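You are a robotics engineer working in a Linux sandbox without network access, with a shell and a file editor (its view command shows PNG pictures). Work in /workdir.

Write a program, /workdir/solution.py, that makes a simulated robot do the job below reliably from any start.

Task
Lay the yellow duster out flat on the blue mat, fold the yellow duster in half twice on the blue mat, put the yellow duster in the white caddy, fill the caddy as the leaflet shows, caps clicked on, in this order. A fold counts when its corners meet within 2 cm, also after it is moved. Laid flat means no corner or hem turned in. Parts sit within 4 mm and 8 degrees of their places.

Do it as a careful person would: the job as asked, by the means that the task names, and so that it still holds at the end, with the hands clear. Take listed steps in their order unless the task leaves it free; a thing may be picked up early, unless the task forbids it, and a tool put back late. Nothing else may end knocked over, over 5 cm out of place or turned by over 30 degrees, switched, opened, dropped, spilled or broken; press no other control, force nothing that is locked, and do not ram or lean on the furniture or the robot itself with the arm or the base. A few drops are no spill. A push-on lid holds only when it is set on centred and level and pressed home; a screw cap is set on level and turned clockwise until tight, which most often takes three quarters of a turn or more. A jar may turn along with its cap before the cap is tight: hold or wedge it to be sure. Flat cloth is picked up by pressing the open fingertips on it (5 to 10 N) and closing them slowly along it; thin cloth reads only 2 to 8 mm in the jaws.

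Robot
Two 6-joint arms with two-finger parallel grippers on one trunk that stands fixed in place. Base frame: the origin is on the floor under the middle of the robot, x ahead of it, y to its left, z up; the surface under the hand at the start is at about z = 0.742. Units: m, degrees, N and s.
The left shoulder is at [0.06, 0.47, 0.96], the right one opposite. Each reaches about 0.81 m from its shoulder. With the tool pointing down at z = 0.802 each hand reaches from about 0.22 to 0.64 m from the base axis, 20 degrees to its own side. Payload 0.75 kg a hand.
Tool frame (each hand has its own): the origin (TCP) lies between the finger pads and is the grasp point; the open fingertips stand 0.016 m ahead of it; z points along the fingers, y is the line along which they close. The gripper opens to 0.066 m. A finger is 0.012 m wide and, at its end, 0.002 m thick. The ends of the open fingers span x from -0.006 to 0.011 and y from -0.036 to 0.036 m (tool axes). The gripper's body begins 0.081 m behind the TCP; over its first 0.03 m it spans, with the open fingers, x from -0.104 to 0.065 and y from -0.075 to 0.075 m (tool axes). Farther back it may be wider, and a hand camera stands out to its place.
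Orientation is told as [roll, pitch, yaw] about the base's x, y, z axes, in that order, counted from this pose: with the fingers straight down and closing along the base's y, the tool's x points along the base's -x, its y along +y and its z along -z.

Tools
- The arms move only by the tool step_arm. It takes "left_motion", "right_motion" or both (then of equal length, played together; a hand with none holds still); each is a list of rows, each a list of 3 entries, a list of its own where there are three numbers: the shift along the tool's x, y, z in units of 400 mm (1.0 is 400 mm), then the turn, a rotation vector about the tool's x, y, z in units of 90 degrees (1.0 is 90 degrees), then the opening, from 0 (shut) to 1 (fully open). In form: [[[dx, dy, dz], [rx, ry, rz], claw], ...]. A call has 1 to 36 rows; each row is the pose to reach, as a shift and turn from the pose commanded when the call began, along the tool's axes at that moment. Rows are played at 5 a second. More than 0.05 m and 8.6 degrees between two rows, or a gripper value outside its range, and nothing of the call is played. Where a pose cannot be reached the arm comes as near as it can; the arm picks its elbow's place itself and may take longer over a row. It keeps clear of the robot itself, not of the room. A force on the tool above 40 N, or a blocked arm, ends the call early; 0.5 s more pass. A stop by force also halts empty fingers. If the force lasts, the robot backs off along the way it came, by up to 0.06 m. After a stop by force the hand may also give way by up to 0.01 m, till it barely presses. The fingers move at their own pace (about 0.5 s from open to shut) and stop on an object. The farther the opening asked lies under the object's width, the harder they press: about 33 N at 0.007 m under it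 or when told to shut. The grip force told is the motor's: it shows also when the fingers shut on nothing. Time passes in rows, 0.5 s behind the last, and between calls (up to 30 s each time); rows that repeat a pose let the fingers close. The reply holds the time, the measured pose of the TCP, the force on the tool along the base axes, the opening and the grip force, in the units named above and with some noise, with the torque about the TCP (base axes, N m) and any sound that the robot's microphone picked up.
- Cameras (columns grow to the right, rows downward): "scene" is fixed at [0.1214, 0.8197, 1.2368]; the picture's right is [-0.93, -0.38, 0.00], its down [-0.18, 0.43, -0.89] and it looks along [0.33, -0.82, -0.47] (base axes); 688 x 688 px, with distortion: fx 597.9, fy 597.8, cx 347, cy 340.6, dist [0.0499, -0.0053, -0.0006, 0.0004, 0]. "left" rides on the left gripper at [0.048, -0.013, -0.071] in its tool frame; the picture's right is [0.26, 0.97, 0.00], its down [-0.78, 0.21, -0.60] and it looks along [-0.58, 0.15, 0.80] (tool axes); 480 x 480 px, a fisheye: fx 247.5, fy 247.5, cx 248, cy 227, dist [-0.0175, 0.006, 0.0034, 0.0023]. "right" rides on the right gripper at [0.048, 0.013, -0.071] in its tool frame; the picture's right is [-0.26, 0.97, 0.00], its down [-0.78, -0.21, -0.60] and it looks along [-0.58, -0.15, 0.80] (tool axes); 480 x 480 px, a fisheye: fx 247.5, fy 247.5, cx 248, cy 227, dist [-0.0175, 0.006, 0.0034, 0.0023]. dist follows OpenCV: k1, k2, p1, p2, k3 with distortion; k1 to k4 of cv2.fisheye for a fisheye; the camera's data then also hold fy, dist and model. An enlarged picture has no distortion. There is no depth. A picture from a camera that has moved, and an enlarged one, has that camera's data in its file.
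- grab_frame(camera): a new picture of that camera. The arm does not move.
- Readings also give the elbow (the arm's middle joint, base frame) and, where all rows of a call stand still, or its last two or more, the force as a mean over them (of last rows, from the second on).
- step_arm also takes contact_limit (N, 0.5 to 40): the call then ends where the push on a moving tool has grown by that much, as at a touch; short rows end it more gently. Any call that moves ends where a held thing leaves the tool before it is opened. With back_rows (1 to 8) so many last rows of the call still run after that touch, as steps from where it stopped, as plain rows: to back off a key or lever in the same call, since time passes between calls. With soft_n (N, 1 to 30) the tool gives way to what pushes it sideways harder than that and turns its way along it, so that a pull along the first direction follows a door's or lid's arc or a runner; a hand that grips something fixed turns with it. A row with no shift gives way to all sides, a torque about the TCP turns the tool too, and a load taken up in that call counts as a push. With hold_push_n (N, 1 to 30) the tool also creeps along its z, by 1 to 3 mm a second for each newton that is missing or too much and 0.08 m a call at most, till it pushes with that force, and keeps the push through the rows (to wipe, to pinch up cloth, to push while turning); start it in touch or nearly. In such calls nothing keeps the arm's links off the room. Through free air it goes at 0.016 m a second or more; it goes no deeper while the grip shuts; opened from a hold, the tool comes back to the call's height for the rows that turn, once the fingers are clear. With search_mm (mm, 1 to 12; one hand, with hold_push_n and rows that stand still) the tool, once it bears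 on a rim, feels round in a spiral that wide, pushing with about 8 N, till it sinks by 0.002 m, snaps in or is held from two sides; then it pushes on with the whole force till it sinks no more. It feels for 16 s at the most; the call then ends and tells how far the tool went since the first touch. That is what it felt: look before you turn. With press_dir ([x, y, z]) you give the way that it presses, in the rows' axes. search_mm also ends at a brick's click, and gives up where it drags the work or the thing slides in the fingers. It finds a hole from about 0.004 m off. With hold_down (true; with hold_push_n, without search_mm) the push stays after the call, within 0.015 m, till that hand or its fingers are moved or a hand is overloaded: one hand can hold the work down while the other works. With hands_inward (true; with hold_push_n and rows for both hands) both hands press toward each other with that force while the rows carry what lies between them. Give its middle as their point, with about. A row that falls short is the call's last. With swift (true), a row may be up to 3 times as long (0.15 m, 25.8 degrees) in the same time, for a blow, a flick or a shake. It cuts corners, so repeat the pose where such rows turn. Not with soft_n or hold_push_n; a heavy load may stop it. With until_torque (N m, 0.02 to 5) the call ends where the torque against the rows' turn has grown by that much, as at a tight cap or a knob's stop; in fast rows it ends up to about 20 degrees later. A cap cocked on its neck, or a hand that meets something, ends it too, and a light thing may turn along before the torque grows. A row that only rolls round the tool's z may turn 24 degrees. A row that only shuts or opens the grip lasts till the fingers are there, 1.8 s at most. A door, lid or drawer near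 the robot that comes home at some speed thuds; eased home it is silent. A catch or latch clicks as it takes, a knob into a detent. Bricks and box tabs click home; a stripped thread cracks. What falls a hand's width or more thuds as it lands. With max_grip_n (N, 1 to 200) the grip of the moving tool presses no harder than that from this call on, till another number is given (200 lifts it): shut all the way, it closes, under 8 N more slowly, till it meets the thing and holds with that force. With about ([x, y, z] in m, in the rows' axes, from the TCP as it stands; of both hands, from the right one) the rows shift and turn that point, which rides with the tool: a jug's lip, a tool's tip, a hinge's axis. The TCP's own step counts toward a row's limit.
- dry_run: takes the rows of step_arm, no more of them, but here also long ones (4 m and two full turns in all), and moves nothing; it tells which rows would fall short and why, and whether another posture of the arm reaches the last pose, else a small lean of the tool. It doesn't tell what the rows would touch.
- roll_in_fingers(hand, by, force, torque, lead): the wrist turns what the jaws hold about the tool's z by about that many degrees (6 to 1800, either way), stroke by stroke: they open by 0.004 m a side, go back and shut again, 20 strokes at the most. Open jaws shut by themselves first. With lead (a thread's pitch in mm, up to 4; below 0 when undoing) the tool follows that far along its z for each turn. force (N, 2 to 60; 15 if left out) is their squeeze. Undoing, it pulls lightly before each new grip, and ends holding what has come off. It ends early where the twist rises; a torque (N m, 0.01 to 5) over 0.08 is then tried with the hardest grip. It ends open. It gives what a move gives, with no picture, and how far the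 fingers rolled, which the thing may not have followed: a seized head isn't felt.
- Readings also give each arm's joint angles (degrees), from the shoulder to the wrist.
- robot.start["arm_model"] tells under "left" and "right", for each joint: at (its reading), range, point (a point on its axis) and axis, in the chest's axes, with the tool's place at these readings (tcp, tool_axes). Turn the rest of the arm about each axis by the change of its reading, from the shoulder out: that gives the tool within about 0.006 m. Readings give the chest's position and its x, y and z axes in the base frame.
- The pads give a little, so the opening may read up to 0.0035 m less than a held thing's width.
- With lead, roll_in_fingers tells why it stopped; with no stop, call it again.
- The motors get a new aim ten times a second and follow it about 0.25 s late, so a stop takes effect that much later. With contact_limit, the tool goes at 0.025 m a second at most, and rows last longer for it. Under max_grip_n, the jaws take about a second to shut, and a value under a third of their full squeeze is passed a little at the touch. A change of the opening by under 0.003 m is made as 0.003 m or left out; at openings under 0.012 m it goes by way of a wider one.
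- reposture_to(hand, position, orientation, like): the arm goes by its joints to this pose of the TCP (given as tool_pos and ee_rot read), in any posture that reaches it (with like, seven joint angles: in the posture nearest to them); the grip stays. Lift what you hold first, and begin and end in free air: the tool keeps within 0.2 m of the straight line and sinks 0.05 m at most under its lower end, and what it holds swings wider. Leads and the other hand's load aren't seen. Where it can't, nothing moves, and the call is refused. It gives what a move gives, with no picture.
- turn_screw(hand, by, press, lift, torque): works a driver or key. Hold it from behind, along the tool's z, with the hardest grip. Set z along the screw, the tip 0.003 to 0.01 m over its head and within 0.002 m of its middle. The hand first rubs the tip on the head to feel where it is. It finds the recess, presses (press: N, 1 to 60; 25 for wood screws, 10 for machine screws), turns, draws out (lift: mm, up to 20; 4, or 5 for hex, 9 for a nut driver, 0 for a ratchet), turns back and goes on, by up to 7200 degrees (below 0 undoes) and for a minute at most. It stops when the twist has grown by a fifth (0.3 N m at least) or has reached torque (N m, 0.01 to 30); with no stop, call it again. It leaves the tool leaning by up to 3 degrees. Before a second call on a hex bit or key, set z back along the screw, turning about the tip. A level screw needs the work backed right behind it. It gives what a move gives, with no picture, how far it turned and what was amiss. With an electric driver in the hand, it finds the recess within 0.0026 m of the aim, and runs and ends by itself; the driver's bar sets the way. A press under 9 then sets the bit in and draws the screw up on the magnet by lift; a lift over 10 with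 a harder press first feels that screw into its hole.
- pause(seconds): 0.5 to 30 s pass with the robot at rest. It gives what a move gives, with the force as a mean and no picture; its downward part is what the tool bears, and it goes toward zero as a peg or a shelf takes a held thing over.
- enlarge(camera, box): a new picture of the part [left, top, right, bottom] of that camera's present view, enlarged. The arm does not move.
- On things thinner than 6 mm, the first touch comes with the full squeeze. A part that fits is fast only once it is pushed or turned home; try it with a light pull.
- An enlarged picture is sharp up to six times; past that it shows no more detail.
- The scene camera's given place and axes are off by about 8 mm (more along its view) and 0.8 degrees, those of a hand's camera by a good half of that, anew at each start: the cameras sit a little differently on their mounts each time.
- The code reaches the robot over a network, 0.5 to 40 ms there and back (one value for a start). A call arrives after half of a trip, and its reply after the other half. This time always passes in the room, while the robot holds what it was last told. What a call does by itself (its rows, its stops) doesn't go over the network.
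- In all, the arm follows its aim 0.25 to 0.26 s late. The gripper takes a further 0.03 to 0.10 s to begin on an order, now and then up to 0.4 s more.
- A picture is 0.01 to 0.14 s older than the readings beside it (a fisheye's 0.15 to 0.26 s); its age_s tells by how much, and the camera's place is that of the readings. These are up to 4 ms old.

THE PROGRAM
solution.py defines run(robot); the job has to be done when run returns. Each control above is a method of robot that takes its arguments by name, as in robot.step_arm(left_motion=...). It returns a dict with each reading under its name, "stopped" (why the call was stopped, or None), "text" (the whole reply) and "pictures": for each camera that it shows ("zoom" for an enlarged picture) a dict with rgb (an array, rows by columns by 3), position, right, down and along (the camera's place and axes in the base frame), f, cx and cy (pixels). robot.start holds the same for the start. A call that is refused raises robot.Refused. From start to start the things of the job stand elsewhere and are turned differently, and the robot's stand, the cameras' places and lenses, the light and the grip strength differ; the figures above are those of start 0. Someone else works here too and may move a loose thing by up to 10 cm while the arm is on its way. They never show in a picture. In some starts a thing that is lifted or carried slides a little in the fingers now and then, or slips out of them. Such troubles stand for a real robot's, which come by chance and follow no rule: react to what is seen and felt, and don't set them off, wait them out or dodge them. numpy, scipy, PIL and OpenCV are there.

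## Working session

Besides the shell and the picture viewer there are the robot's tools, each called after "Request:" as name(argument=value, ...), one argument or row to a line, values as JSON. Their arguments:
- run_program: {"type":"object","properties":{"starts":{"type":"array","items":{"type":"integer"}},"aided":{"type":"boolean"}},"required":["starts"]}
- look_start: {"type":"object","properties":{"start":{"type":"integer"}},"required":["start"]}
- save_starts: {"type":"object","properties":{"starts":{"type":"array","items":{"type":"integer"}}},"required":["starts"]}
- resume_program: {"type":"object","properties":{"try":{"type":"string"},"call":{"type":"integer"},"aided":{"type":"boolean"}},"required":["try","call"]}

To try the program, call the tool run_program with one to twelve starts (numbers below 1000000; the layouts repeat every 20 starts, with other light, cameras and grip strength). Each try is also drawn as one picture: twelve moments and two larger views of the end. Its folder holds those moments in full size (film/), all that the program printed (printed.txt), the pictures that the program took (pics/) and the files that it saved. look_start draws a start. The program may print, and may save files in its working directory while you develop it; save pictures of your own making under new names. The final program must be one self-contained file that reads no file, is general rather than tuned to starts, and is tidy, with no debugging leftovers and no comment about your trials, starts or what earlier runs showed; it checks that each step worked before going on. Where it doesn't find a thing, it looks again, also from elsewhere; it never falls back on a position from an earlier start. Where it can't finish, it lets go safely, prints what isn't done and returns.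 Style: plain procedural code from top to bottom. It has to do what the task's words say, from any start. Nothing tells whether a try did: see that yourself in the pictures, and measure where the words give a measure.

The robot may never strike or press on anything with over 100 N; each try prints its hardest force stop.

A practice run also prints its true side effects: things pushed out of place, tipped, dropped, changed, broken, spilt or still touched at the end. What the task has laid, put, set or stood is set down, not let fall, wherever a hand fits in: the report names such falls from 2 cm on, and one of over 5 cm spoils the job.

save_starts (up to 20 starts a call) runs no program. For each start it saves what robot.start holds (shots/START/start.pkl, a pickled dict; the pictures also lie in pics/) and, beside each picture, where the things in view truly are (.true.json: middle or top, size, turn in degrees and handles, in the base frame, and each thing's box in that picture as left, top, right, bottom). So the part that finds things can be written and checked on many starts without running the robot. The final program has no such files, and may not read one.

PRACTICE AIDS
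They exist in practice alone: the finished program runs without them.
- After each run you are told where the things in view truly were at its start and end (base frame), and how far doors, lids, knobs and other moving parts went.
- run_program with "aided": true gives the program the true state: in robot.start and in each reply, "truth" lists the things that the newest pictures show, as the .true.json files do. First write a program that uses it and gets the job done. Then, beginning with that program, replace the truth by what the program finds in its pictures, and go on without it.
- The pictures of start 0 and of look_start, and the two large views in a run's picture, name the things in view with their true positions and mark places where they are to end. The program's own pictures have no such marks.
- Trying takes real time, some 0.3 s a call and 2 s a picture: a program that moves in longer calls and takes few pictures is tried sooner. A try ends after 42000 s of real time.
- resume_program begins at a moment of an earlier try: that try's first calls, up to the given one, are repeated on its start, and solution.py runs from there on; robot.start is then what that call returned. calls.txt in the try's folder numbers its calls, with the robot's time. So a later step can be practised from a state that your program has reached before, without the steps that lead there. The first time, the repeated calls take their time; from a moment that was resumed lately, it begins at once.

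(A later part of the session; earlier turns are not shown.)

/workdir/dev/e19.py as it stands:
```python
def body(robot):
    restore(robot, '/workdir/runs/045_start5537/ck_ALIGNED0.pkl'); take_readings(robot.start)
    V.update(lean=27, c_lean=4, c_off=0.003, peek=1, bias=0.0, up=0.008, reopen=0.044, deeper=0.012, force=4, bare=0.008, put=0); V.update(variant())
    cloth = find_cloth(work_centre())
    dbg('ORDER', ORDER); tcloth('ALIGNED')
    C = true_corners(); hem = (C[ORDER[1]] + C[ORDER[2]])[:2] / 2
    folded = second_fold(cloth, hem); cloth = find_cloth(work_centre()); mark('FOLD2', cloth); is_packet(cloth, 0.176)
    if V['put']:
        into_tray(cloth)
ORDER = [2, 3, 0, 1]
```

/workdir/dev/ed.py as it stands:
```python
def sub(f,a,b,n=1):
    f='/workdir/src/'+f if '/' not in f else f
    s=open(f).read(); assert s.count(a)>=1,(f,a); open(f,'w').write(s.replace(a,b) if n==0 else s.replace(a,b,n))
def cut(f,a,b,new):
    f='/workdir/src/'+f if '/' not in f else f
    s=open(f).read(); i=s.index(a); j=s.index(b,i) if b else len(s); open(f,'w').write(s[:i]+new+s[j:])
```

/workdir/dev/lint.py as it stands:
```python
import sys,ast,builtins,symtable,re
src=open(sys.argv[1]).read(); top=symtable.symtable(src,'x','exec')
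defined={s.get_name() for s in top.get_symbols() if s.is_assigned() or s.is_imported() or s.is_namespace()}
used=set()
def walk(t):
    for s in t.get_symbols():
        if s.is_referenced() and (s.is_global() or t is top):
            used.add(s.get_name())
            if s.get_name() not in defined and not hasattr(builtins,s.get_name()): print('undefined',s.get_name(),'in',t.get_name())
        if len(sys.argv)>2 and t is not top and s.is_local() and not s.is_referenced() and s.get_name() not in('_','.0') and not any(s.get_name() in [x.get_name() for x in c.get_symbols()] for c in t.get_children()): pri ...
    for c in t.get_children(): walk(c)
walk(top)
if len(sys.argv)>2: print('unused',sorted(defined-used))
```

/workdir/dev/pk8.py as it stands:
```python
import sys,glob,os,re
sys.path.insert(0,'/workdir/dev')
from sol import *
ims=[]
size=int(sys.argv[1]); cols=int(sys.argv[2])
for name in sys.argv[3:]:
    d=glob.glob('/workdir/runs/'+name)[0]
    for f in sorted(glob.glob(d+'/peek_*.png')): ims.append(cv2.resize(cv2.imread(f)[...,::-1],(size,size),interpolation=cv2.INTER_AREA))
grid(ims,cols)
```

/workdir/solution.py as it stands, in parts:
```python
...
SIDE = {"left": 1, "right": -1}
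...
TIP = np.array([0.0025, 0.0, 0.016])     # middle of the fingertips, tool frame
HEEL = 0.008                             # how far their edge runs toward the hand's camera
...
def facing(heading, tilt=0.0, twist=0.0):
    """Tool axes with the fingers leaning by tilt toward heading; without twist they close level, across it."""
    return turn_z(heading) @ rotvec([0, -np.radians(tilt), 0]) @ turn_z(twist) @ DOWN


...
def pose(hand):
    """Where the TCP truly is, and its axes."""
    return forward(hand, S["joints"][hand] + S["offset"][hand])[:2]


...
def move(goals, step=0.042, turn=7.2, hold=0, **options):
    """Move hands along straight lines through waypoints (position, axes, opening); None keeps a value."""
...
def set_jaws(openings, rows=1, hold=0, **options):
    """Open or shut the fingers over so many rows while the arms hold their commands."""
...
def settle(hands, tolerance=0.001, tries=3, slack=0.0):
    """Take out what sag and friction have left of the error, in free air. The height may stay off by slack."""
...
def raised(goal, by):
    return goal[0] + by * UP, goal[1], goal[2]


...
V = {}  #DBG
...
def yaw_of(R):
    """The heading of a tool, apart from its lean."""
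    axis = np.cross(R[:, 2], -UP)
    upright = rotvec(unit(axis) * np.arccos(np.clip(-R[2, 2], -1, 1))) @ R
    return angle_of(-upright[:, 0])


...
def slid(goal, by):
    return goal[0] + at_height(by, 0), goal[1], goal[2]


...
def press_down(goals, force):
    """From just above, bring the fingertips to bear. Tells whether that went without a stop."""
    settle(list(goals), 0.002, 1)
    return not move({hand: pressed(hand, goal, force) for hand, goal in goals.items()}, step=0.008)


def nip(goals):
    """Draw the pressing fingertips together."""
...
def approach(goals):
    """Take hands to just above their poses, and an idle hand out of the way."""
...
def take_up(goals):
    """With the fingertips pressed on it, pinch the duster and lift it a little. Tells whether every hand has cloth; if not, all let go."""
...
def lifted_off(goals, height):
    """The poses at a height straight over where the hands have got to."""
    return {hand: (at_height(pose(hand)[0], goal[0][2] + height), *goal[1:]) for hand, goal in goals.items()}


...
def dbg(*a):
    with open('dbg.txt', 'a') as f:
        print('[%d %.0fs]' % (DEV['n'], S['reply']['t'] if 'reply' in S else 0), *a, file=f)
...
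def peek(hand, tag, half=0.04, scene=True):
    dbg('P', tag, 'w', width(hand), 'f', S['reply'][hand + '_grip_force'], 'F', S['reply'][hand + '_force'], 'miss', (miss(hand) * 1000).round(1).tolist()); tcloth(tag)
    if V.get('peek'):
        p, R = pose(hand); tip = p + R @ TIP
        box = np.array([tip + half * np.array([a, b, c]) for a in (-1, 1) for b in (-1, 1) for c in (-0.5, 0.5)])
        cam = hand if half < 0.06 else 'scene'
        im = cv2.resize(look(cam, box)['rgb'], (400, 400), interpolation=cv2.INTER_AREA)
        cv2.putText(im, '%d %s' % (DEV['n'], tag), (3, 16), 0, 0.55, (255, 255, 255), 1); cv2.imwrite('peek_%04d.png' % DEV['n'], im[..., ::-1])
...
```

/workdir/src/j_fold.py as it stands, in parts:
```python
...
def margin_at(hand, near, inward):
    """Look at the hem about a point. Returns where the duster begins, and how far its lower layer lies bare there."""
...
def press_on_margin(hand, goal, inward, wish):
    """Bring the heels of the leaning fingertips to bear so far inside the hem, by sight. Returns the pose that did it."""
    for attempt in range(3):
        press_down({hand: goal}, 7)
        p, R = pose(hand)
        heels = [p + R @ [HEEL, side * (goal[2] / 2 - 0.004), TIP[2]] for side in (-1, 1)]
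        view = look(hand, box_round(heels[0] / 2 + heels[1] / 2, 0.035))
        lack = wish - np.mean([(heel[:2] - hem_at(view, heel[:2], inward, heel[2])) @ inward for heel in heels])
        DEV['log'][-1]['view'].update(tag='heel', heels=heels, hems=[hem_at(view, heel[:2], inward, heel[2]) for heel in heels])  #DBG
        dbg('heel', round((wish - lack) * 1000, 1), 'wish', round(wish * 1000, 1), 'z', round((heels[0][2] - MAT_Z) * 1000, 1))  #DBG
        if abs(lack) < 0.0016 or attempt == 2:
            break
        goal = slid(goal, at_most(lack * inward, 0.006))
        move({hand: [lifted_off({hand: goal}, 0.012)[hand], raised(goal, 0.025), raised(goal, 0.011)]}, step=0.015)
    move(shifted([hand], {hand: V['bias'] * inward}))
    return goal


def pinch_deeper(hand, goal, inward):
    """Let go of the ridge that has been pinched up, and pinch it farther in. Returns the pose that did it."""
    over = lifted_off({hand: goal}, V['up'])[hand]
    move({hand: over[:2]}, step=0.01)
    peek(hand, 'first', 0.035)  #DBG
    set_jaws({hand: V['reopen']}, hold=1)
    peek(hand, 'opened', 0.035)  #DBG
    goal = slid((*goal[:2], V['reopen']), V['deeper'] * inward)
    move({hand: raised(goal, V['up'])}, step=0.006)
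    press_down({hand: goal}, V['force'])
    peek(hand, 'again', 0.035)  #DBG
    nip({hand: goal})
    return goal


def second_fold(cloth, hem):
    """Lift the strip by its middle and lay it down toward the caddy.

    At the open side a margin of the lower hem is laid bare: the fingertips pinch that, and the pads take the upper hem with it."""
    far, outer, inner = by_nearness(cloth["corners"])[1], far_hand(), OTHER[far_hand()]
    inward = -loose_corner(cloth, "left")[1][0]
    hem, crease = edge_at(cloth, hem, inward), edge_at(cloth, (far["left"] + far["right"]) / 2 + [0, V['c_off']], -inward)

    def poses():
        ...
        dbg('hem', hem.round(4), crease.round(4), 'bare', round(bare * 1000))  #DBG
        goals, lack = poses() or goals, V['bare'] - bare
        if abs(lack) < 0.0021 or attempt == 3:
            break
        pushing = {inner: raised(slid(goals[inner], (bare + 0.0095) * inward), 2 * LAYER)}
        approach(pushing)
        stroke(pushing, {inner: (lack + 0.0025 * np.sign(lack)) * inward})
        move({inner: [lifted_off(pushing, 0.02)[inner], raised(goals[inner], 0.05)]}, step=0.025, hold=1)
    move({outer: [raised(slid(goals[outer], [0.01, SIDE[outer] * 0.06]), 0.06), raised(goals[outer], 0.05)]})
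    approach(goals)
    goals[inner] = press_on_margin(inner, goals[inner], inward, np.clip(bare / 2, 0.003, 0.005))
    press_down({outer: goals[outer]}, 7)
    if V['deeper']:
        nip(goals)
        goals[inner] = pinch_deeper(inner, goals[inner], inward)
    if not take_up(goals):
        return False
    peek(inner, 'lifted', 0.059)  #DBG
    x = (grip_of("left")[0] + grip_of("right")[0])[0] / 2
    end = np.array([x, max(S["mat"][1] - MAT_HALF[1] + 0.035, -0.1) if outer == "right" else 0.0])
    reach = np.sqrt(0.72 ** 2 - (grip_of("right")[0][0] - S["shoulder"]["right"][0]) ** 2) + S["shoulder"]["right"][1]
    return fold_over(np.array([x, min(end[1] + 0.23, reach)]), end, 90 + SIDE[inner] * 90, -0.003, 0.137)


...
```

View /workdir/v/a.png

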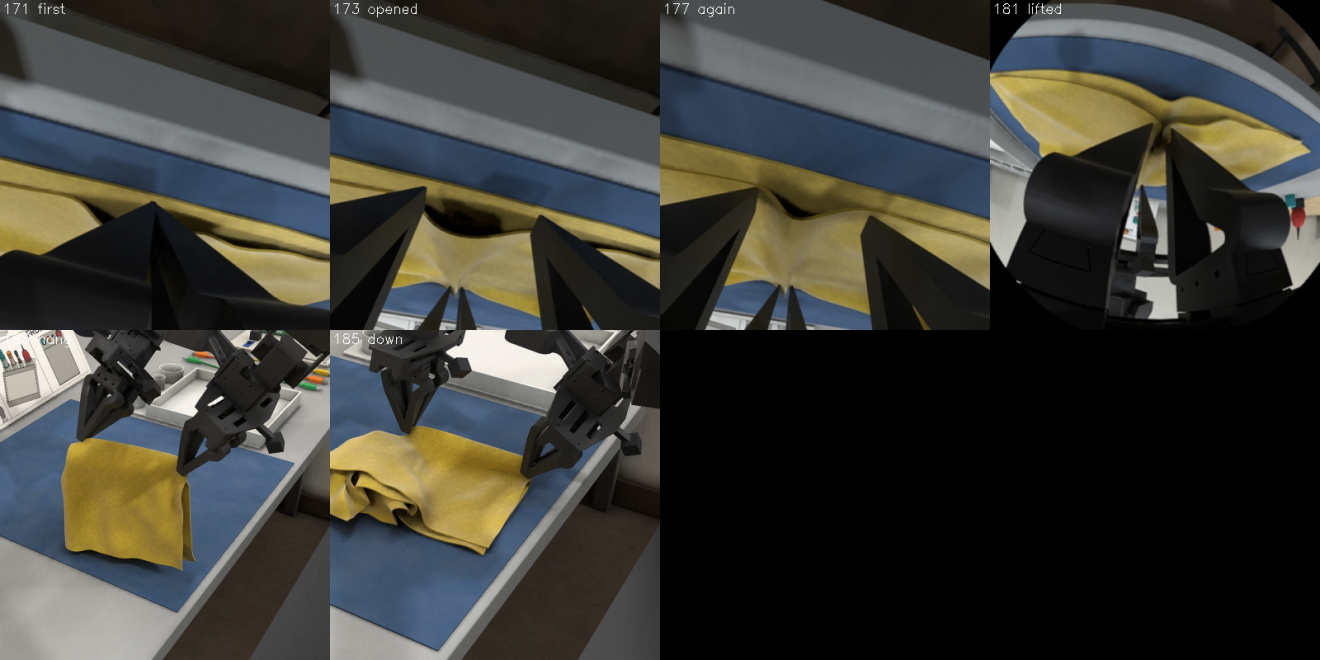

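```bash
cd /workdir; PYTHONPATH=dev python3 - <<'E'
from ed import *
sub('j_fold.py','''    goals[inner] = press_on_margin(inner, goals[inner], inward, np.clip(bare / 2, 0.003, 0.005))
    press_down({outer: goals[outer]}, 7)
    if V['deeper']:
        nip(goals)
        goals[inner] = pinch_deeper(inner, goals[inner], inward)
''','''    if V['order'] == 'C':
        press_down({outer: goals[outer]}, 7)
        nip({outer: goals[outer]})
        move({inner: raised(goals[inner], 0.03)}, hold=1)
        hem, bare = margin_at(inner, hem, inward)
        dbg('hem', hem.round(4), crease.round(4), 'bare', round(bare * 1000))  #DBG
        goals[inner] = slid(goals[inner], (V['wish'] - 0.004) * inward)
        move({inner: raised(goals[inner], 0.011)}, step=0.015)
    goals[inner] = press_on_margin(inner, goals[inner], inward, V['wish'] or np.clip(bare / 2 + 0.0007, 0.004, 0.0055))
    peek(inner, 'pressed', 0.035)  #DBG
    if V['order'] == 'N':
        nip({inner: goals[inner]})
        peek(inner, 'nipped', 0.035)  #DBG
        if V['deeper']:
            goals[inner] = pinch_deeper(inner, goals[inner], inward)
    if V['order'] != 'C':
        press_down({outer: goals[outer]}, 7)
''')
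sub('j_fold.py','if abs(lack) < 0.0016 or attempt == 2:','if -0.0018 < lack < 0.001 or attempt == 2:')
E
sed -i 's/V.update(lean=27,/V.update(order="N", wish=0, lean=27,/; s/deeper=0.012/deeper=0/' dev/e19.py
cat > dev/queue.txt <<'E'
dict()
dict(order="C", wish=0.011)
dict(deeper=0.010)
E
python3 build.py dev/e19.py; python3 dev/lint.py solution.py
```

```text
(no output)
```

Request:
resume_program(
  try="045_start5537",
  call=155,
  aided=true,
)

```text
start 5537: the program ran to its end; ended at 264 s after 31 calls; force stops 0; side effects: none; picture: runs/048_start5537/film.png
truly, at the start (base frame, m): yellow duster middle [0.367, 0.277, 0.766], its own corners [[0.42, 0.317, 0.741], [0.465, 0.242, 0.741], [0.327, 0.285, 0.802], [0.314, 0.368, 0.741]], 20% lying open; blue mat top [0.516, -0.04, 0.742], turned -90.0 degrees; white caddy top [0.469, -0.375, 0.745], turned -90.0 degrees; screen mist bottle middle [0.608, 0.233, 0.79], turned -59.0 degrees; swab tube middle [0.736, 0.234, 0.781], turned -174.0 degrees; lens brush middle [0.691, 0.311, 0.783], turned 100.0 degrees; air blower middle [0.528, 0.382, 0.797], turned 180.0 degrees; bottle cap middle [0.498, 0.298, 0.755], turned -40.0 degrees; tube cap middle [0.668, 0.263, 0.747], turned 102.0 degrees
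truly, at the end (base frame, m): yellow duster middle [0.396, -0.033, 0.748], its own corners [[0.317, 0.041, 0.748], [0.334, 0.046, 0.749], [0.329, 0.04, 0.743], [0.314, 0.038, 0.744]], 26% lying open; blue mat top [0.516, -0.04, 0.742], turned -90.0 degrees; white caddy top [0.469, -0.375, 0.745], turned -90.0 degrees; screen mist bottle middle [0.608, 0.233, 0.79], turned -59.0 degrees; swab tube middle [0.736, 0.234, 0.781], turned -174.0 degrees; lens brush middle [0.691, 0.311, 0.783], turned 100.0 degrees; air blower middle [0.528, 0.382, 0.797], turned 180.0 degrees; bottle cap middle [0.498, 0.298, 0.755], turned -40.0 degrees; tube cap middle [0.668, 0.263, 0.747], turned 102.0 degrees
```

Request:
resume_program(
  try="045_start5537",
  call=155,
  aided=true,
)

```text
start 5537: the program ran to its end; ended at 265 s after 32 calls; force stops 0; side effects: none; picture: runs/049_start5537/film.png
truly, at the start (base frame, m): yellow duster middle [0.367, 0.277, 0.766], its own corners [[0.42, 0.317, 0.741], [0.465, 0.242, 0.741], [0.327, 0.285, 0.802], [0.314, 0.368, 0.741]], 20% lying open; blue mat top [0.516, -0.04, 0.742], turned -90.0 degrees; white caddy top [0.469, -0.375, 0.745], turned -90.0 degrees; screen mist bottle middle [0.608, 0.233, 0.79], turned -59.0 degrees; swab tube middle [0.736, 0.234, 0.781], turned -174.0 degrees; lens brush middle [0.691, 0.311, 0.783], turned 100.0 degrees; air blower middle [0.528, 0.382, 0.797], turned 180.0 degrees; bottle cap middle [0.498, 0.298, 0.755], turned -40.0 degrees; tube cap middle [0.668, 0.263, 0.747], turned 102.0 degrees
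truly, at the end (base frame, m): yellow duster middle [0.423, -0.014, 0.755], its own corners [[0.395, 0.055, 0.743], [0.335, 0.041, 0.743], [0.308, 0.023, 0.743], [0.398, 0.03, 0.743]], 30% lying open; blue mat top [0.516, -0.04, 0.742], turned -90.0 degrees; white caddy top [0.469, -0.375, 0.745], turned -90.0 degrees; screen mist bottle middle [0.608, 0.233, 0.79], turned -59.0 degrees; swab tube middle [0.736, 0.234, 0.781], turned -174.0 degrees; lens brush middle [0.691, 0.311, 0.783], turned 100.0 degrees; air blower middle [0.528, 0.382, 0.797], turned 180.0 degrees; bottle cap middle [0.498, 0.298, 0.755], turned -40.0 degrees; tube cap middle [0.668, 0.263, 0.747], turned 102.0 degrees
```

Request:
resume_program(
  try="045_start5537",
  call=155,
  aided=true,
)

```text
start 5537: the program ran to its end; ended at 274 s after 41 calls; force stops 0; side effects: none; picture: runs/050_start5537/film.png
truly, at the start (base frame, m): yellow duster middle [0.367, 0.277, 0.766], its own corners [[0.42, 0.317, 0.741], [0.465, 0.242, 0.741], [0.327, 0.285, 0.802], [0.314, 0.368, 0.741]], 20% lying open; blue mat top [0.516, -0.04, 0.742], turned -90.0 degrees; white caddy top [0.469, -0.375, 0.745], turned -90.0 degrees; screen mist bottle middle [0.608, 0.233, 0.79], turned -59.0 degrees; swab tube middle [0.736, 0.234, 0.781], turned -174.0 degrees; lens brush middle [0.691, 0.311, 0.783], turned 100.0 degrees; air blower middle [0.528, 0.382, 0.797], turned 180.0 degrees; bottle cap middle [0.498, 0.298, 0.755], turned -40.0 degrees; tube cap middle [0.668, 0.263, 0.747], turned 102.0 degrees
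truly, at the end (base frame, m): yellow duster middle [0.388, -0.039, 0.748], its own corners [[0.31, 0.044, 0.745], [0.303, 0.016, 0.749], [0.304, 0.01, 0.743], [0.313, 0.037, 0.743]], 27% lying open; blue mat top [0.516, -0.04, 0.742], turned -90.0 degrees; white caddy top [0.469, -0.375, 0.745], turned -90.0 degrees; screen mist bottle middle [0.608, 0.233, 0.79], turned -59.0 degrees; swab tube middle [0.736, 0.234, 0.781], turned -174.0 degrees; lens brush middle [0.691, 0.311, 0.783], turned 100.0 degrees; air blower middle [0.528, 0.382, 0.797], turned 180.0 degrees; bottle cap middle [0.498, 0.298, 0.755], turned -40.0 degrees; tube cap middle [0.668, 0.263, 0.747], turned 102.0 degrees
```

```bash
cd /workdir; for r in 048 049 050; do cut -c1-200 runs/${r}_start5537/dbg.txt | grep -v 'CHECKP\|ORDER\|ALIGNED\|P hang\|P down' | sed 's/ [0-9.]* \[[0-9, ]*\] \[\[/ [[/'; done; python3 dev/pk8.py 260 6 '048_*' '049_*' '050_*'
```

```text
[155 228s] VARIANT dict()
[160 233s] hem [ 0.311  -0.0601] [ 0.4722 -0.0567] bare 7
[164 237s] heel 1.5 wish 4.4 z 0.5
[168 242s] heel 4.5 wish 4.4 z 0.4
[169 242s] P pressed w 0.0441 f 0.0 F [-3.9, 8.9, 14.0] miss [-0.6, 2.9, -9.4]
[169 242s] T pressed [[318, 98, 4], [319, 91, 4], [322, -226, 5], [318, -220, 1]]
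[171 246s] nip ('l', 30, 0, 0.0024, 17.0, [-2.0, 4.0, -10.0])
[171 246s] P nipped w 0.0024 f 17.0 F [-2.0, -0.4, 11.4] miss [-1.8, 4.3, -9.6]
[171 246s] T nipped [[307, 83, 4], [308, 78, 5], [304, -203, 6], [308, -204, 1]]
[175 250s] nip ('l', 30, 0, 0.0024, 16.4, [-2.0, 4.0, -10.0]) ('r', 4, 0, 0.0109, 16.2, [-3.0, -4.0, -9.0])
[176 252s] P lifted w 0.0024 f 16.9 F [2.8, -10.2, -4.1] miss [1.0, -0.7, 1.2]
[176 252s] T lifted [[309, 83, 3], [319, 78, 4], [309, -195, 7], [304, -195, 1]]
[178 256s] T hang [[325, 130, 15], [341, 144, 15], [319, 119, 8], [309, 134, 11]]
[180 259s] T down [[314, 41, 5], [331, 46, 8], [325, 39, 1], [310, 37, 2]]
[186 264s] T FOLD2 [[313, 40, 6], [330, 45, 7], [325, 39, 1], [310, 37, 2]]
[186 264s] SIZE [165, 162] 0.269
[186 264s] wall 302
[155 228s] VARIANT dict(order="C", wish=0.011)
[160 233s] hem [ 0.3115 -0.0601] [ 0.472  -0.0567] bare 7
[165 240s] nip ('r', 4, 0, 0.0077, 16.7, [-5.0, -1.0, -10.0])
[167 241s] hem [ 0.313  -0.0601] [ 0.472  -0.0567] bare 6
[171 244s] heel 12.0 wish 11.0 z 1.8
[172 245s] P pressed w 0.0444 f 0.5 F [-4.7, 5.6, 7.5] miss [-3.2, 4.4, -10.6]
[172 245s] T pressed [[327, 97, 4], [332, 89, 4], [334, -223, 8], [320, -220, 1]]
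[174 248s] nip ('l', 30, 0, 0.0024, 17.1, [-5.0, 5.0, -10.0]) ('r', 4, 0, 0.0077, 17.3, [-5.0, -1.0, -10.0])
[175 250s] P lifted w 0.0021 f 16.8 F [2.6, -10.2, -3.5] miss [-4.2, 1.7, -7.2]
[175 250s] T lifted [[328, 97, 3], [325, 77, 4], [311, -197, 6], [320, -220, 1]]
[177 254s] T hang [[391, 54, 1], [324, 147, 15], [305, 81, 24], [399, 31, 3]]
[179 258s] T down [[391, 54, 1], [330, 39, 1], [304, 22, 2], [395, 29, 1]]
[187 265s] T FOLD2 [[391, 54, 1], [331, 40, 1], [304, 22, 1], [394, 29, 1]]
[187 265s] wall 331
[155 228s] VARIANT dict(deeper=0.010)
[160 233s] hem [ 0.3115 -0.0601] [ 0.4721 -0.0567] bare 7
[165 239s] heel 2.0 wish 4.2 z 0.4
[169 242s] heel 4.7 wish 4.2 z 0.9
[170 243s] P pressed w 0.0441 f 0.2 F [-2.3, 3.6, 9.8] miss [-1.2, 4.2, -9.7]
[170 243s] T pressed [[318, 98, 4], [319, 90, 4], [322, -226, 5], [318, -220, 1]]
[172 246s] nip ('l', 30, 0, 0.0024, 16.6, [-3.0, 4.0, -9.0])
[172 246s] P nipped w 0.0024 f 16.6 F [-2.4, 6.4, 9.9] miss [-2.6, 3.7, -9.4]
[172 246s] T nipped [[307, 84, 4], [309, 78, 5], [305, -203, 7], [308, -203, 1]]
[174 248s] P first w 0.0024 f 16.6 F [1.1, -2.9, -4.4] miss [-0.8, 0.3, -0.1]
[174 248s] T first [[307, 83, 4], [309, 78, 5], [305, -203, 7], [307, -203, 1]]
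[176 249s] P opened w 0.0437 f 0.1 F [0.3, -7.6, -3.6] miss [-1.2, 2.9, -4.2]
[176 249s] T opened [[305, 80, 4], [306, 75, 5], [305, -203, 7], [307, -203, 1]]
[180 252s] P again w 0.0437 f 0.1 F [-2.6, 2.6, 6.6] miss [-1.0, 3.3, -7.2]
[180 252s] T again [[305, 80, 4], [306, 74, 5], [305, -203, 7], [307, -203, 1]]
[182 255s] nip ('l', 30, 0, 0.0032, 17.6, [-2.0, 4.0, -7.0])
[185 260s] nip ('l', 30, 0, 0.0032, 18.2, [-2.0, 4.0, -7.0]) ('r', 4, 0, 0.0105, 15.6, [-2.0, -5.0, -10.0])
[186 261s] P lifted w 0.0032 f 17.8 F [3.8, -11.5, -3.0] miss [0.7, -1.9, -0.8]
[186 261s] T lifted [[307, 80, 3], [316, 76, 4], [294, -173, 6], [304, -193, 1]]
[188 266s] T hang [[306, 132, 13], [290, 144, 54], [294, 109, 33], [305, 130, 13]]
[190 269s] T down [[306, 42, 3], [299, 14, 6], [300, 9, 1], [309, 36, 1]]
[196 274s] T FOLD2 [[306, 43, 3], [299, 15, 7], [300, 9, 1], [309, 36, 1]]
[196 274s] SIZE [164, 176] 0.281
[196 274s] wall 366
```

View /workdir/v/a.png

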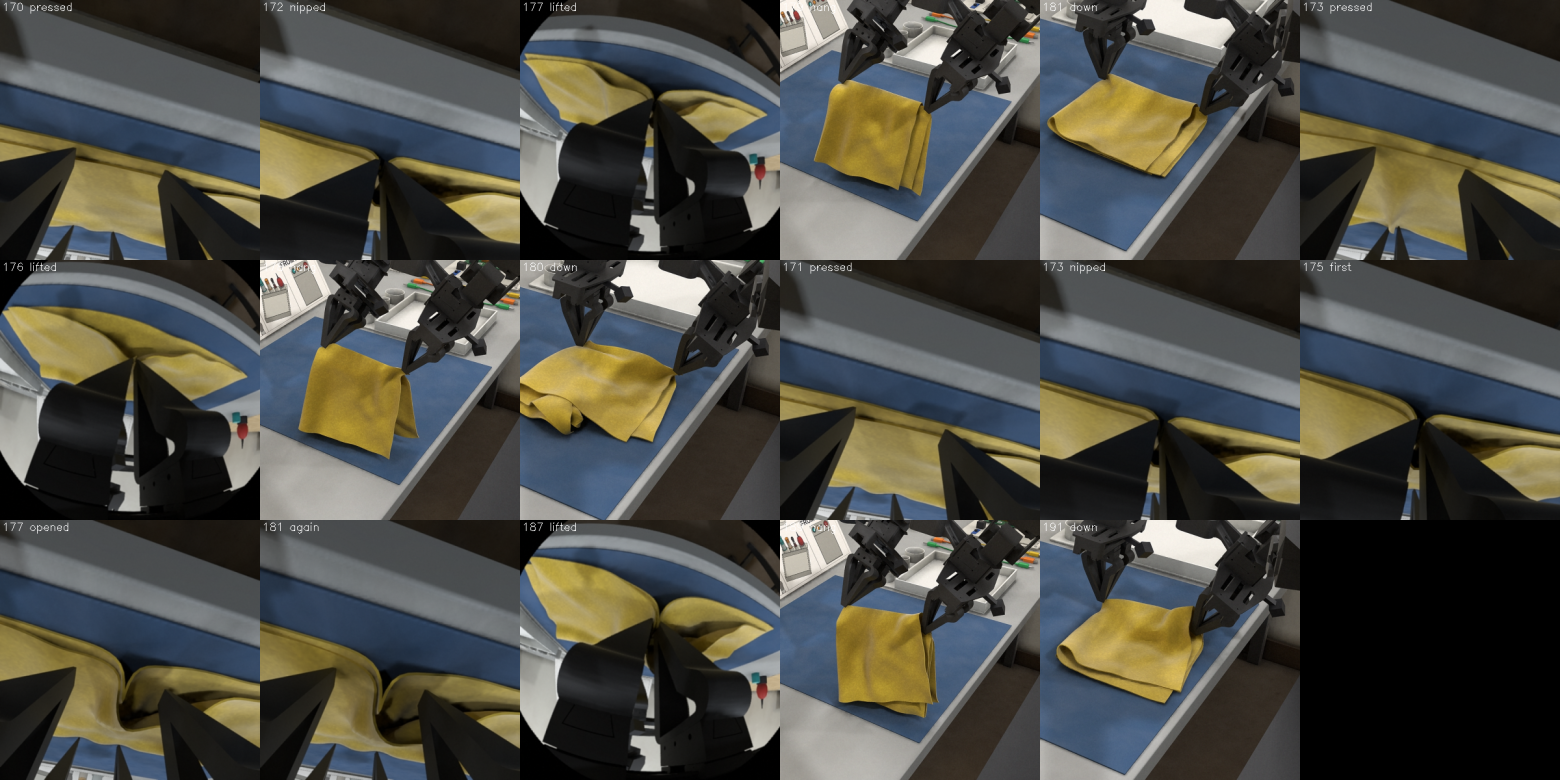

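```bash
cd /workdir; PYTHONPATH=dev python3 - <<'E'
from ed import *
cut('j_fold.py','def pinch_deeper','def second_fold','''def pinch_deeper(hand, goal, inward):
    """Let go of the ridge that has been pinched up, come down over it farther in and take it again. Returns the pose that did it."""
    here = lifted_off({hand: goal}, 0.0)[hand]
    move({hand: raised(here, 0.002)[:2]}, step=0.01)
    set_jaws({hand: V['reopen']}, hold=1)
    goal = slid((*here[:2], V['reopen']), V['deeper'] * inward)
    back = -0.022 * here[1][:, 2] / -here[1][2, 2]
    move({hand: [(here[0] + back, here[1]), raised(goal, 0.022), raised(goal, V['up'])]}, step=0.012, hold=1)
    settle([hand], 0.0015, 2)
    peek(hand, 'again', 0.035)  #DBG
    nip({hand: goal})
    peek(hand, 'renipped', 0.035)  #DBG
    return goal


''')
sub('j_fold.py','''    peek(inner, 'pressed', 0.035)  #DBG
''','')
E
cat > dev/queue.txt <<'E'
dict(deeper=0.013,reopen=0.03,up=0.006)
dict(deeper=0.018,reopen=0.036,up=0.009)
E
python3 build.py dev/e19.py; python3 dev/lint.py solution.py
```

```text
(no output)
```

Request:
resume_program(
  try="045_start5537",
  call=155,
  aided=true,
)

```text
start 5537: the program ran to its end; ended at 277 s after 42 calls; force stops 0; side effects: none; picture: runs/051_start5537/film.png
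truly, at the start (base frame, m): yellow duster middle [0.367, 0.277, 0.766], its own corners [[0.42, 0.317, 0.741], [0.465, 0.242, 0.741], [0.327, 0.285, 0.802], [0.314, 0.368, 0.741]], 20% lying open; blue mat top [0.516, -0.04, 0.742], turned -90.0 degrees; white caddy top [0.469, -0.375, 0.745], turned -90.0 degrees; screen mist bottle middle [0.608, 0.233, 0.79], turned -59.0 degrees; swab tube middle [0.736, 0.234, 0.781], turned -174.0 degrees; lens brush middle [0.691, 0.311, 0.783], turned 100.0 degrees; air blower middle [0.528, 0.382, 0.797], turned 180.0 degrees; bottle cap middle [0.498, 0.298, 0.755], turned -40.0 degrees; tube cap middle [0.668, 0.263, 0.747], turned 102.0 degrees
truly, at the end (base frame, m): yellow duster middle [0.395, -0.036, 0.748], its own corners [[0.327, 0.045, 0.748], [0.317, 0.018, 0.748], [0.312, 0.026, 0.743], [0.319, 0.044, 0.744]], 26% lying open; blue mat top [0.516, -0.04, 0.742], turned -90.0 degrees; white caddy top [0.469, -0.375, 0.745], turned -90.0 degrees; screen mist bottle middle [0.608, 0.233, 0.79], turned -59.0 degrees; swab tube middle [0.736, 0.234, 0.781], turned -174.0 degrees; lens brush middle [0.691, 0.311, 0.783], turned 100.0 degrees; air blower middle [0.528, 0.382, 0.797], turned 180.0 degrees; bottle cap middle [0.498, 0.298, 0.755], turned -40.0 degrees; tube cap middle [0.668, 0.263, 0.747], turned 102.0 degrees
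```

Request:
resume_program(
  try="045_start5537",
  call=155,
  aided=true,
)

```text
start 5537: the program ran to its end; ended at 291 s after 52 calls; force stops 0; side effects: none; picture: runs/052_start5537/film.png
truly, at the start (base frame, m): yellow duster middle [0.367, 0.277, 0.766], its own corners [[0.42, 0.317, 0.741], [0.465, 0.242, 0.741], [0.327, 0.285, 0.802], [0.314, 0.368, 0.741]], 20% lying open; blue mat top [0.516, -0.04, 0.742], turned -90.0 degrees; white caddy top [0.469, -0.375, 0.745], turned -90.0 degrees; screen mist bottle middle [0.608, 0.233, 0.79], turned -59.0 degrees; swab tube middle [0.736, 0.234, 0.781], turned -174.0 degrees; lens brush middle [0.691, 0.311, 0.783], turned 100.0 degrees; air blower middle [0.528, 0.382, 0.797], turned 180.0 degrees; bottle cap middle [0.498, 0.298, 0.755], turned -40.0 degrees; tube cap middle [0.668, 0.263, 0.747], turned 102.0 degrees
truly, at the end (base frame, m): yellow duster middle [0.4, -0.041, 0.746], its own corners [[0.337, 0.046, 0.747], [0.329, 0.027, 0.749], [0.323, 0.032, 0.743], [0.327, 0.044, 0.746]], 27% lying open; blue mat top [0.516, -0.04, 0.742], turned -90.0 degrees; white caddy top [0.469, -0.375, 0.745], turned -90.0 degrees; screen mist bottle middle [0.608, 0.233, 0.79], turned -59.0 degrees; swab tube middle [0.736, 0.234, 0.781], turned -174.0 degrees; lens brush middle [0.691, 0.311, 0.783], turned 100.0 degrees; air blower middle [0.528, 0.382, 0.797], turned 180.0 degrees; bottle cap middle [0.498, 0.298, 0.755], turned -40.0 degrees; tube cap middle [0.668, 0.263, 0.747], turned 102.0 degrees
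```

```bash
cd /workdir; cat > dev/sh.sh <<'E'
for r in "$@"; do cut -c1-200 runs/${r}_start*/dbg.txt | grep -v 'CHECKP\|ORDER\|ALIGNED\|P hang\|P down' | sed 's/ [0-9.]* \[[0-9, ]*\] \[\[/ [[/'; done
E
sh dev/sh.sh 051 052; python3 dev/pk8.py 260 6 '051_*' '052_*'
```

```text
[155 228s] VARIANT dict(deeper=0.013,reopen=0.03,up=0.006)
[160 233s] hem [ 0.3115 -0.0601] [ 0.472  -0.0567] bare 7
[165 239s] heel 2.2 wish 4.2 z 0.5
[169 243s] heel 2.7 wish 4.2 z 0.6
[173 246s] heel 5.2 wish 4.2 z 0.6
[175 250s] nip ('l', 30, 0, 0.0024, 17.2, [-2.0, 3.0, -10.0])
[175 250s] P nipped w 0.0024 f 17.2 F [-2.1, 7.9, 11.9] miss [-1.8, 3.3, -9.5]
[175 250s] T nipped [[308, 84, 4], [309, 77, 4], [304, -202, 7], [307, -202, 1]]
[180 255s] P again w 0.0304 f 0.1 F [-3.8, 8.8, 1.5] miss [-0.0, -0.4, -0.4]
[180 255s] T again [[308, 84, 4], [309, 77, 4], [304, -202, 6], [307, -202, 1]]
[182 257s] nip ('l', 30, 0, 0.008, 14.8, [-1.0, 0.0, -1.0])
[182 257s] P renipped w 0.008 f 14.8 F [-3.2, 7.8, 0.9] miss [-1.0, 0.4, -1.2]
[182 257s] T renipped [[308, 83, 4], [304, 62, 4], [304, -201, 5], [307, -202, 1]]
[186 262s] nip ('l', 30, 0, 0.0038, 16.9, [-2.0, 2.0, -1.0]) ('r', 4, 0, 0.0098, 16.9, [-2.0, -3.0, -10.0])
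[187 263s] P lifted w 0.0038 f 17.1 F [4.0, -10.4, -4.2] miss [-0.2, 0.9, -1.6]
[187 263s] T lifted [[311, 78, 4], [308, 54, 3], [309, -191, 7], [308, -200, 1]]
[189 268s] T hang [[338, 143, 11], [324, 155, 43], [305, 112, 27], [319, 147, 7]]
[191 271s] T down [[323, 43, 6], [311, 15, 7], [308, 25, 1], [315, 43, 2]]
[197 277s] T FOLD2 [[323, 44, 6], [313, 17, 6], [308, 25, 1], [315, 43, 2]]
[197 277s] SIZE [167, 169] 0.274
[197 277s] wall 398
[155 228s] VARIANT dict(deeper=0.018,reopen=0.036,up=0.009)
[160 233s] hem [ 0.3115 -0.0601] [ 0.4721 -0.0567] bare 7
[165 239s] heel 3.2 wish 4.4 z 0.9
[169 243s] heel 2.0 wish 4.4 z 0.6
[172 246s] heel 5.7 wish 4.4 z 0.6
[174 250s] nip ('l', 30, 0, 0.0024, 17.4, [-3.0, 6.0, -10.0])
[174 250s] P nipped w 0.0024 f 17.4 F [-0.9, -1.7, 12.7] miss [-2.7, 5.6, -9.7]
[174 250s] T nipped [[306, 82, 4], [307, 75, 4], [307, -205, 6], [309, -205, 1]]
[179 255s] P again w 0.0353 f 0.1 F [-1.8, 3.9, 0.2] miss [0.5, 0.3, 0.9]
[179 255s] T again [[305, 81, 4], [307, 75, 4], [307, -205, 6], [309, -205, 1]]
[181 257s] nip ('l', 30, 0, 0.0038, 17.1, [-1.0, 1.0, -0.0])
[181 257s] P renipped w 0.0038 f 17.1 F [-0.3, 0.2, 1.1] miss [-0.7, 1.4, -0.3]
[181 257s] T renipped [[305, 78, 5], [296, 52, 3], [306, -204, 6], [309, -205, 1]]
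[185 264s] nip ('l', 30, 0, 0.0038, 17.4, [-2.0, 1.0, -1.0]) ('r', 4, 0, 0.0, 3.9, [-3.0, -4.0, -10.0])
[186 264s] STOP stopped in row 3 (right hand): the held thing left the tool; the commanded pose is now the measured one
[192 274s] nip ('r', 4, 0, 0.0119, 16.0, [-3.0, -9.0, -13.0])
[193 275s] P lifted w 0.0038 f 17.1 F [2.5, -6.6, -3.5] miss [-0.1, -2.0, 5.0]
[193 275s] T lifted [[319, 79, 3], [316, 57, 4], [328, -201, 7], [322, -204, 1]]
[195 280s] T hang [[335, 133, 8], [325, 142, 29], [313, 104, 14], [318, 137, 3]]
[197 283s] T down [[333, 44, 5], [323, 24, 7], [319, 31, 1], [323, 42, 4]]
[207 292s] T FOLD2 [[333, 45, 5], [325, 26, 7], [319, 31, 1], [323, 43, 4]]
[207 292s] SIZE [168, 170] 0.273
[207 292s] wall 596
```

View /workdir/v/a.png

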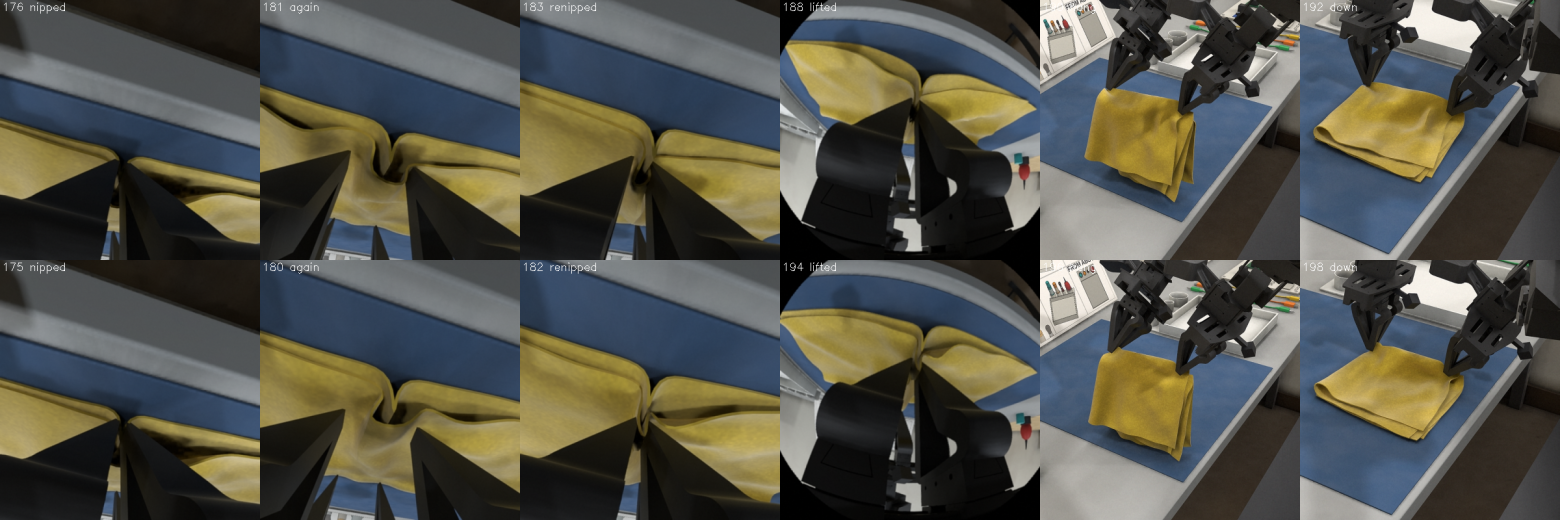

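```bash
cd /workdir; PYTHONPATH=dev python3 - <<'E'
from ed import *
cut('j_fold.py','def pinch_deeper','def second_fold','')
cut('j_fold.py',"    move({outer: [raised(slid(goals[outer], [0.01, SIDE[outer] * 0.06])","    if not take_up(goals):",'''    beside = [raised(slid(goals[outer], [0.01, SIDE[outer] * 0.06]), 0.06), raised(goals[outer], 0.05)]
    if V['order'] == 'N':
        p, R, opening = goals[inner]
        heel, steep = p + R @ [HEEL, 0, TIP[2]], facing(yaw_of(R), V['steep'])
        first = heel - steep @ [HEEL, 0, TIP[2]], steep, opening
        move({inner: [raised(first, 0.03), raised(first, 0.011)]})
        first = press_on_margin(inner, first, inward, np.clip(bare / 2 + 0.0007, 0.004, 0.0055))
        nip({inner: first})
        peek(inner, 'nipped', 0.035)  #DBG
        heel = pose(inner)[0] + pose(inner)[1] @ [HEEL, 0, TIP[2]]
        goals[inner] = heel - R @ [HEEL, 0, TIP[2]], R, opening
        move({inner: raised(goals[inner], 0.002)[:2]})
        move({outer: beside + [raised(goals[outer], 0.02), raised(goals[outer], 0.011)]})
        press_down({outer: goals[outer]}, 7)
    else:
        move({outer: beside})
        approach(goals)
        press_down({outer: goals[outer]}, 7)
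        goals[inner] = press_on_margin(inner, goals[inner], inward, np.clip(bare / 2 + 0.0007, 0.004, 0.0055))
        if V['order'] == 'P':
            nip({inner: goals[inner]})
        else:
            nip(goals)
        peek(inner, 'nipped', 0.035)  #DBG
''')
E
cat > dev/queue.txt <<'E'
dict(steep=16)
dict(order='P',bias=0.004)
dict(order='S',bias=0.003)
E
python3 build.py dev/e19.py; python3 dev/lint.py solution.py
```

```text
(no output)
```

Request:
resume_program(
  try="045_start5537",
  call=155,
  aided=true,
)

```text
start 5537: the program ran to its end; ended at 267 s after 31 calls; force stops 0; side effects: none; picture: runs/053_start5537/film.png
truly, at the start (base frame, m): yellow duster middle [0.367, 0.277, 0.766], its own corners [[0.42, 0.317, 0.741], [0.465, 0.242, 0.741], [0.327, 0.285, 0.802], [0.314, 0.368, 0.741]], 20% lying open; blue mat top [0.516, -0.04, 0.742], turned -90.0 degrees; white caddy top [0.469, -0.375, 0.745], turned -90.0 degrees; screen mist bottle middle [0.608, 0.233, 0.79], turned -59.0 degrees; swab tube middle [0.736, 0.234, 0.781], turned -174.0 degrees; lens brush middle [0.691, 0.311, 0.783], turned 100.0 degrees; air blower middle [0.528, 0.382, 0.797], turned 180.0 degrees; bottle cap middle [0.498, 0.298, 0.755], turned -40.0 degrees; tube cap middle [0.668, 0.263, 0.747], turned 102.0 degrees
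truly, at the end (base frame, m): yellow duster middle [0.397, -0.03, 0.749], its own corners [[0.316, 0.042, 0.748], [0.336, 0.051, 0.748], [0.332, 0.046, 0.743], [0.317, 0.043, 0.743]], 26% lying open; blue mat top [0.516, -0.04, 0.742], turned -90.0 degrees; white caddy top [0.469, -0.375, 0.745], turned -90.0 degrees; screen mist bottle middle [0.608, 0.233, 0.79], turned -59.0 degrees; swab tube middle [0.736, 0.234, 0.781], turned -174.0 degrees; lens brush middle [0.691, 0.311, 0.783], turned 100.0 degrees; air blower middle [0.528, 0.382, 0.797], turned 180.0 degrees; bottle cap middle [0.498, 0.298, 0.755], turned -40.0 degrees; tube cap middle [0.668, 0.263, 0.747], turned 102.0 degrees
```

Request:
resume_program(
  try="045_start5537",
  call=155,
  aided=true,
)

```text
start 5537: the program ran to its end; ended at 265 s after 31 calls; force stops 0; side effects: none; picture: runs/054_start5537/film.png
truly, at the start (base frame, m): yellow duster middle [0.367, 0.277, 0.766], its own corners [[0.42, 0.317, 0.741], [0.465, 0.242, 0.741], [0.327, 0.285, 0.802], [0.314, 0.368, 0.741]], 20% lying open; blue mat top [0.516, -0.04, 0.742], turned -90.0 degrees; white caddy top [0.469, -0.375, 0.745], turned -90.0 degrees; screen mist bottle middle [0.608, 0.233, 0.79], turned -59.0 degrees; swab tube middle [0.736, 0.234, 0.781], turned -174.0 degrees; lens brush middle [0.691, 0.311, 0.783], turned 100.0 degrees; air blower middle [0.528, 0.382, 0.797], turned 180.0 degrees; bottle cap middle [0.498, 0.298, 0.755], turned -40.0 degrees; tube cap middle [0.668, 0.263, 0.747], turned 102.0 degrees
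truly, at the end (base frame, m): yellow duster middle [0.399, -0.034, 0.748], its own corners [[0.316, 0.043, 0.747], [0.334, 0.046, 0.749], [0.335, 0.039, 0.743], [0.322, 0.037, 0.744]], 26% lying open; blue mat top [0.516, -0.04, 0.742], turned -90.0 degrees; white caddy top [0.469, -0.375, 0.745], turned -90.0 degrees; screen mist bottle middle [0.608, 0.233, 0.79], turned -59.0 degrees; swab tube middle [0.736, 0.234, 0.781], turned -174.0 degrees; lens brush middle [0.691, 0.311, 0.783], turned 100.0 degrees; air blower middle [0.528, 0.382, 0.797], turned 180.0 degrees; bottle cap middle [0.498, 0.298, 0.755], turned -40.0 degrees; tube cap middle [0.668, 0.263, 0.747], turned 102.0 degrees
```

Request:
resume_program(
  try="045_start5537",
  call=155,
  aided=true,
)

```text
start 5537: the program ran to its end; ended at 259 s after 27 calls; force stops 0; side effects: none; picture: runs/055_start5537/film.png
truly, at the start (base frame, m): yellow duster middle [0.367, 0.277, 0.766], its own corners [[0.42, 0.317, 0.741], [0.465, 0.242, 0.741], [0.327, 0.285, 0.802], [0.314, 0.368, 0.741]], 20% lying open; blue mat top [0.516, -0.04, 0.742], turned -90.0 degrees; white caddy top [0.469, -0.375, 0.745], turned -90.0 degrees; screen mist bottle middle [0.608, 0.233, 0.79], turned -59.0 degrees; swab tube middle [0.736, 0.234, 0.781], turned -174.0 degrees; lens brush middle [0.691, 0.311, 0.783], turned 100.0 degrees; air blower middle [0.528, 0.382, 0.797], turned 180.0 degrees; bottle cap middle [0.498, 0.298, 0.755], turned -40.0 degrees; tube cap middle [0.668, 0.263, 0.747], turned 102.0 degrees
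truly, at the end (base frame, m): yellow duster middle [0.396, -0.038, 0.747], its own corners [[0.318, 0.039, 0.748], [0.314, 0.026, 0.75], [0.333, 0.041, 0.743], [0.322, 0.036, 0.745]], 25% lying open; blue mat top [0.516, -0.04, 0.742], turned -90.0 degrees; white caddy top [0.469, -0.375, 0.745], turned -90.0 degrees; screen mist bottle middle [0.608, 0.233, 0.79], turned -59.0 degrees; swab tube middle [0.736, 0.234, 0.781], turned -174.0 degrees; lens brush middle [0.691, 0.311, 0.783], turned 100.0 degrees; air blower middle [0.528, 0.382, 0.797], turned 180.0 degrees; bottle cap middle [0.498, 0.298, 0.755], turned -40.0 degrees; tube cap middle [0.668, 0.263, 0.747], turned 102.0 degrees
```

```bash
cd /workdir; sh dev/sh.sh 053 054 055; python3 dev/pk8.py 300 4 '053_*' '054_*' '055_*'
```

```text
[155 228s] VARIANT dict(steep=16)
[160 233s] hem [ 0.3115 -0.0602] [ 0.472  -0.0566] bare 7
[163 236s] heel 1.2 wish 4.2 z 0.0
[167 239s] heel 4.2 wish 4.2 z 0.2
[169 243s] nip ('l', 16, 0, 0.0021, 17.4, [-2.0, 5.0, -9.0])
[169 243s] P nipped w 0.0021 f 17.4 F [-0.6, -1.8, 12.0] miss [-2.3, 5.5, -9.4]
[169 243s] T nipped [[301, 80, 4], [307, 81, 4], [307, -206, 6], [309, -206, 1]]
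[175 252s] nip ('l', 30, 0, 0.0021, 16.9, [0.0, 0.0, -2.0]) ('r', 4, 0, 0.0105, 14.5, [-2.0, -5.0, -10.0])
[176 254s] P lifted w 0.0021 f 17.5 F [3.2, -10.8, -3.7] miss [0.8, -0.5, 0.8]
[176 254s] T lifted [[304, 80, 4], [318, 81, 3], [314, -204, 6], [309, -203, 1]]
[178 258s] T hang [[315, 128, 13], [334, 138, 7], [323, 106, 5], [310, 127, 10]]
[180 262s] T down [[312, 41, 5], [334, 53, 7], [328, 45, 1], [313, 42, 1]]
[186 267s] T FOLD2 [[312, 41, 6], [332, 50, 6], [328, 45, 1], [313, 42, 1]]
[186 267s] SIZE [163, 162] 0.263
[186 267s] wall 319
[155 228s] VARIANT dict(order='P',bias=0.004)
[160 233s] hem [ 0.3115 -0.0601] [ 0.4721 -0.0567] bare 7
[167 241s] heel 2.2 wish 4.2 z 0.4
[171 244s] heel 4.0 wish 4.2 z 0.5
[173 248s] nip ('l', 30, 0, 0.0024, 17.4, [0.0, 9.0, -9.0])
[173 248s] P nipped w 0.0024 f 17.4 F [-1.7, -3.5, 11.3] miss [0.4, 8.6, -9.3]
[173 248s] T nipped [[305, 79, 4], [310, 80, 5], [310, -207, 6], [311, -208, 1]]
[175 251s] nip ('l', 30, 0, 0.0024, 17.1, [0.0, 9.0, -9.0]) ('r', 4, 0, 0.0095, 17.6, [-2.0, -2.0, -10.0])
[176 252s] P lifted w 0.0024 f 17.6 F [2.2, -9.4, -3.7] miss [1.3, -1.0, 1.5]
[176 252s] T lifted [[310, 79, 3], [327, 84, 4], [312, -194, 7], [306, -195, 1]]
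[178 256s] T hang [[307, 130, 12], [320, 148, 16], [319, 106, 12], [309, 128, 11]]
[180 259s] T down [[312, 42, 6], [331, 45, 7], [331, 38, 1], [318, 36, 3]]
[186 265s] T FOLD2 [[312, 42, 5], [330, 45, 7], [331, 38, 1], [318, 36, 2]]
[186 265s] SIZE [165, 162] 0.269
[186 265s] wall 273
[155 228s] VARIANT dict(order='S',bias=0.003)
[160 233s] hem [ 0.312  -0.0601] [ 0.472  -0.0567] bare 7
[167 241s] heel 3.2 wish 4.2 z 0.5
[169 244s] nip ('l', 30, 0, 0.0024, 16.9, [-2.0, 7.0, -10.0]) ('r', 4, 0, 0.0095, 16.6, [-4.0, -2.0, -10.0])
[169 244s] P nipped w 0.0024 f 16.9 F [-3.1, 4.6, 9.0] miss [-1.6, 6.9, -9.6]
[169 244s] T nipped [[312, 80, 3], [321, 73, 4], [319, -204, 6], [313, -207, 1]]
[171 245s] nip ('l', 30, 0, 0.0024, 17.3, [-2.0, 7.0, -10.0]) ('r', 4, 0, 0.0095, 16.4, [-4.0, -2.0, -10.0])
[172 247s] P lifted w 0.0024 f 17.4 F [2.7, -9.9, -3.9] miss [1.0, -1.4, -0.4]
[172 247s] T lifted [[312, 80, 3], [321, 73, 4], [310, -193, 7], [306, -193, 1]]
[174 251s] T hang [[316, 133, 14], [309, 141, 37], [320, 114, 10], [313, 132, 11]]
[176 254s] T down [[315, 39, 5], [311, 27, 9], [330, 41, 1], [318, 36, 2]]
[182 259s] T FOLD2 [[314, 38, 6], [310, 25, 8], [329, 40, 1], [318, 35, 3]]
[182 259s] SIZE [166, 164] 0.271
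[182 259s] wall 274
```

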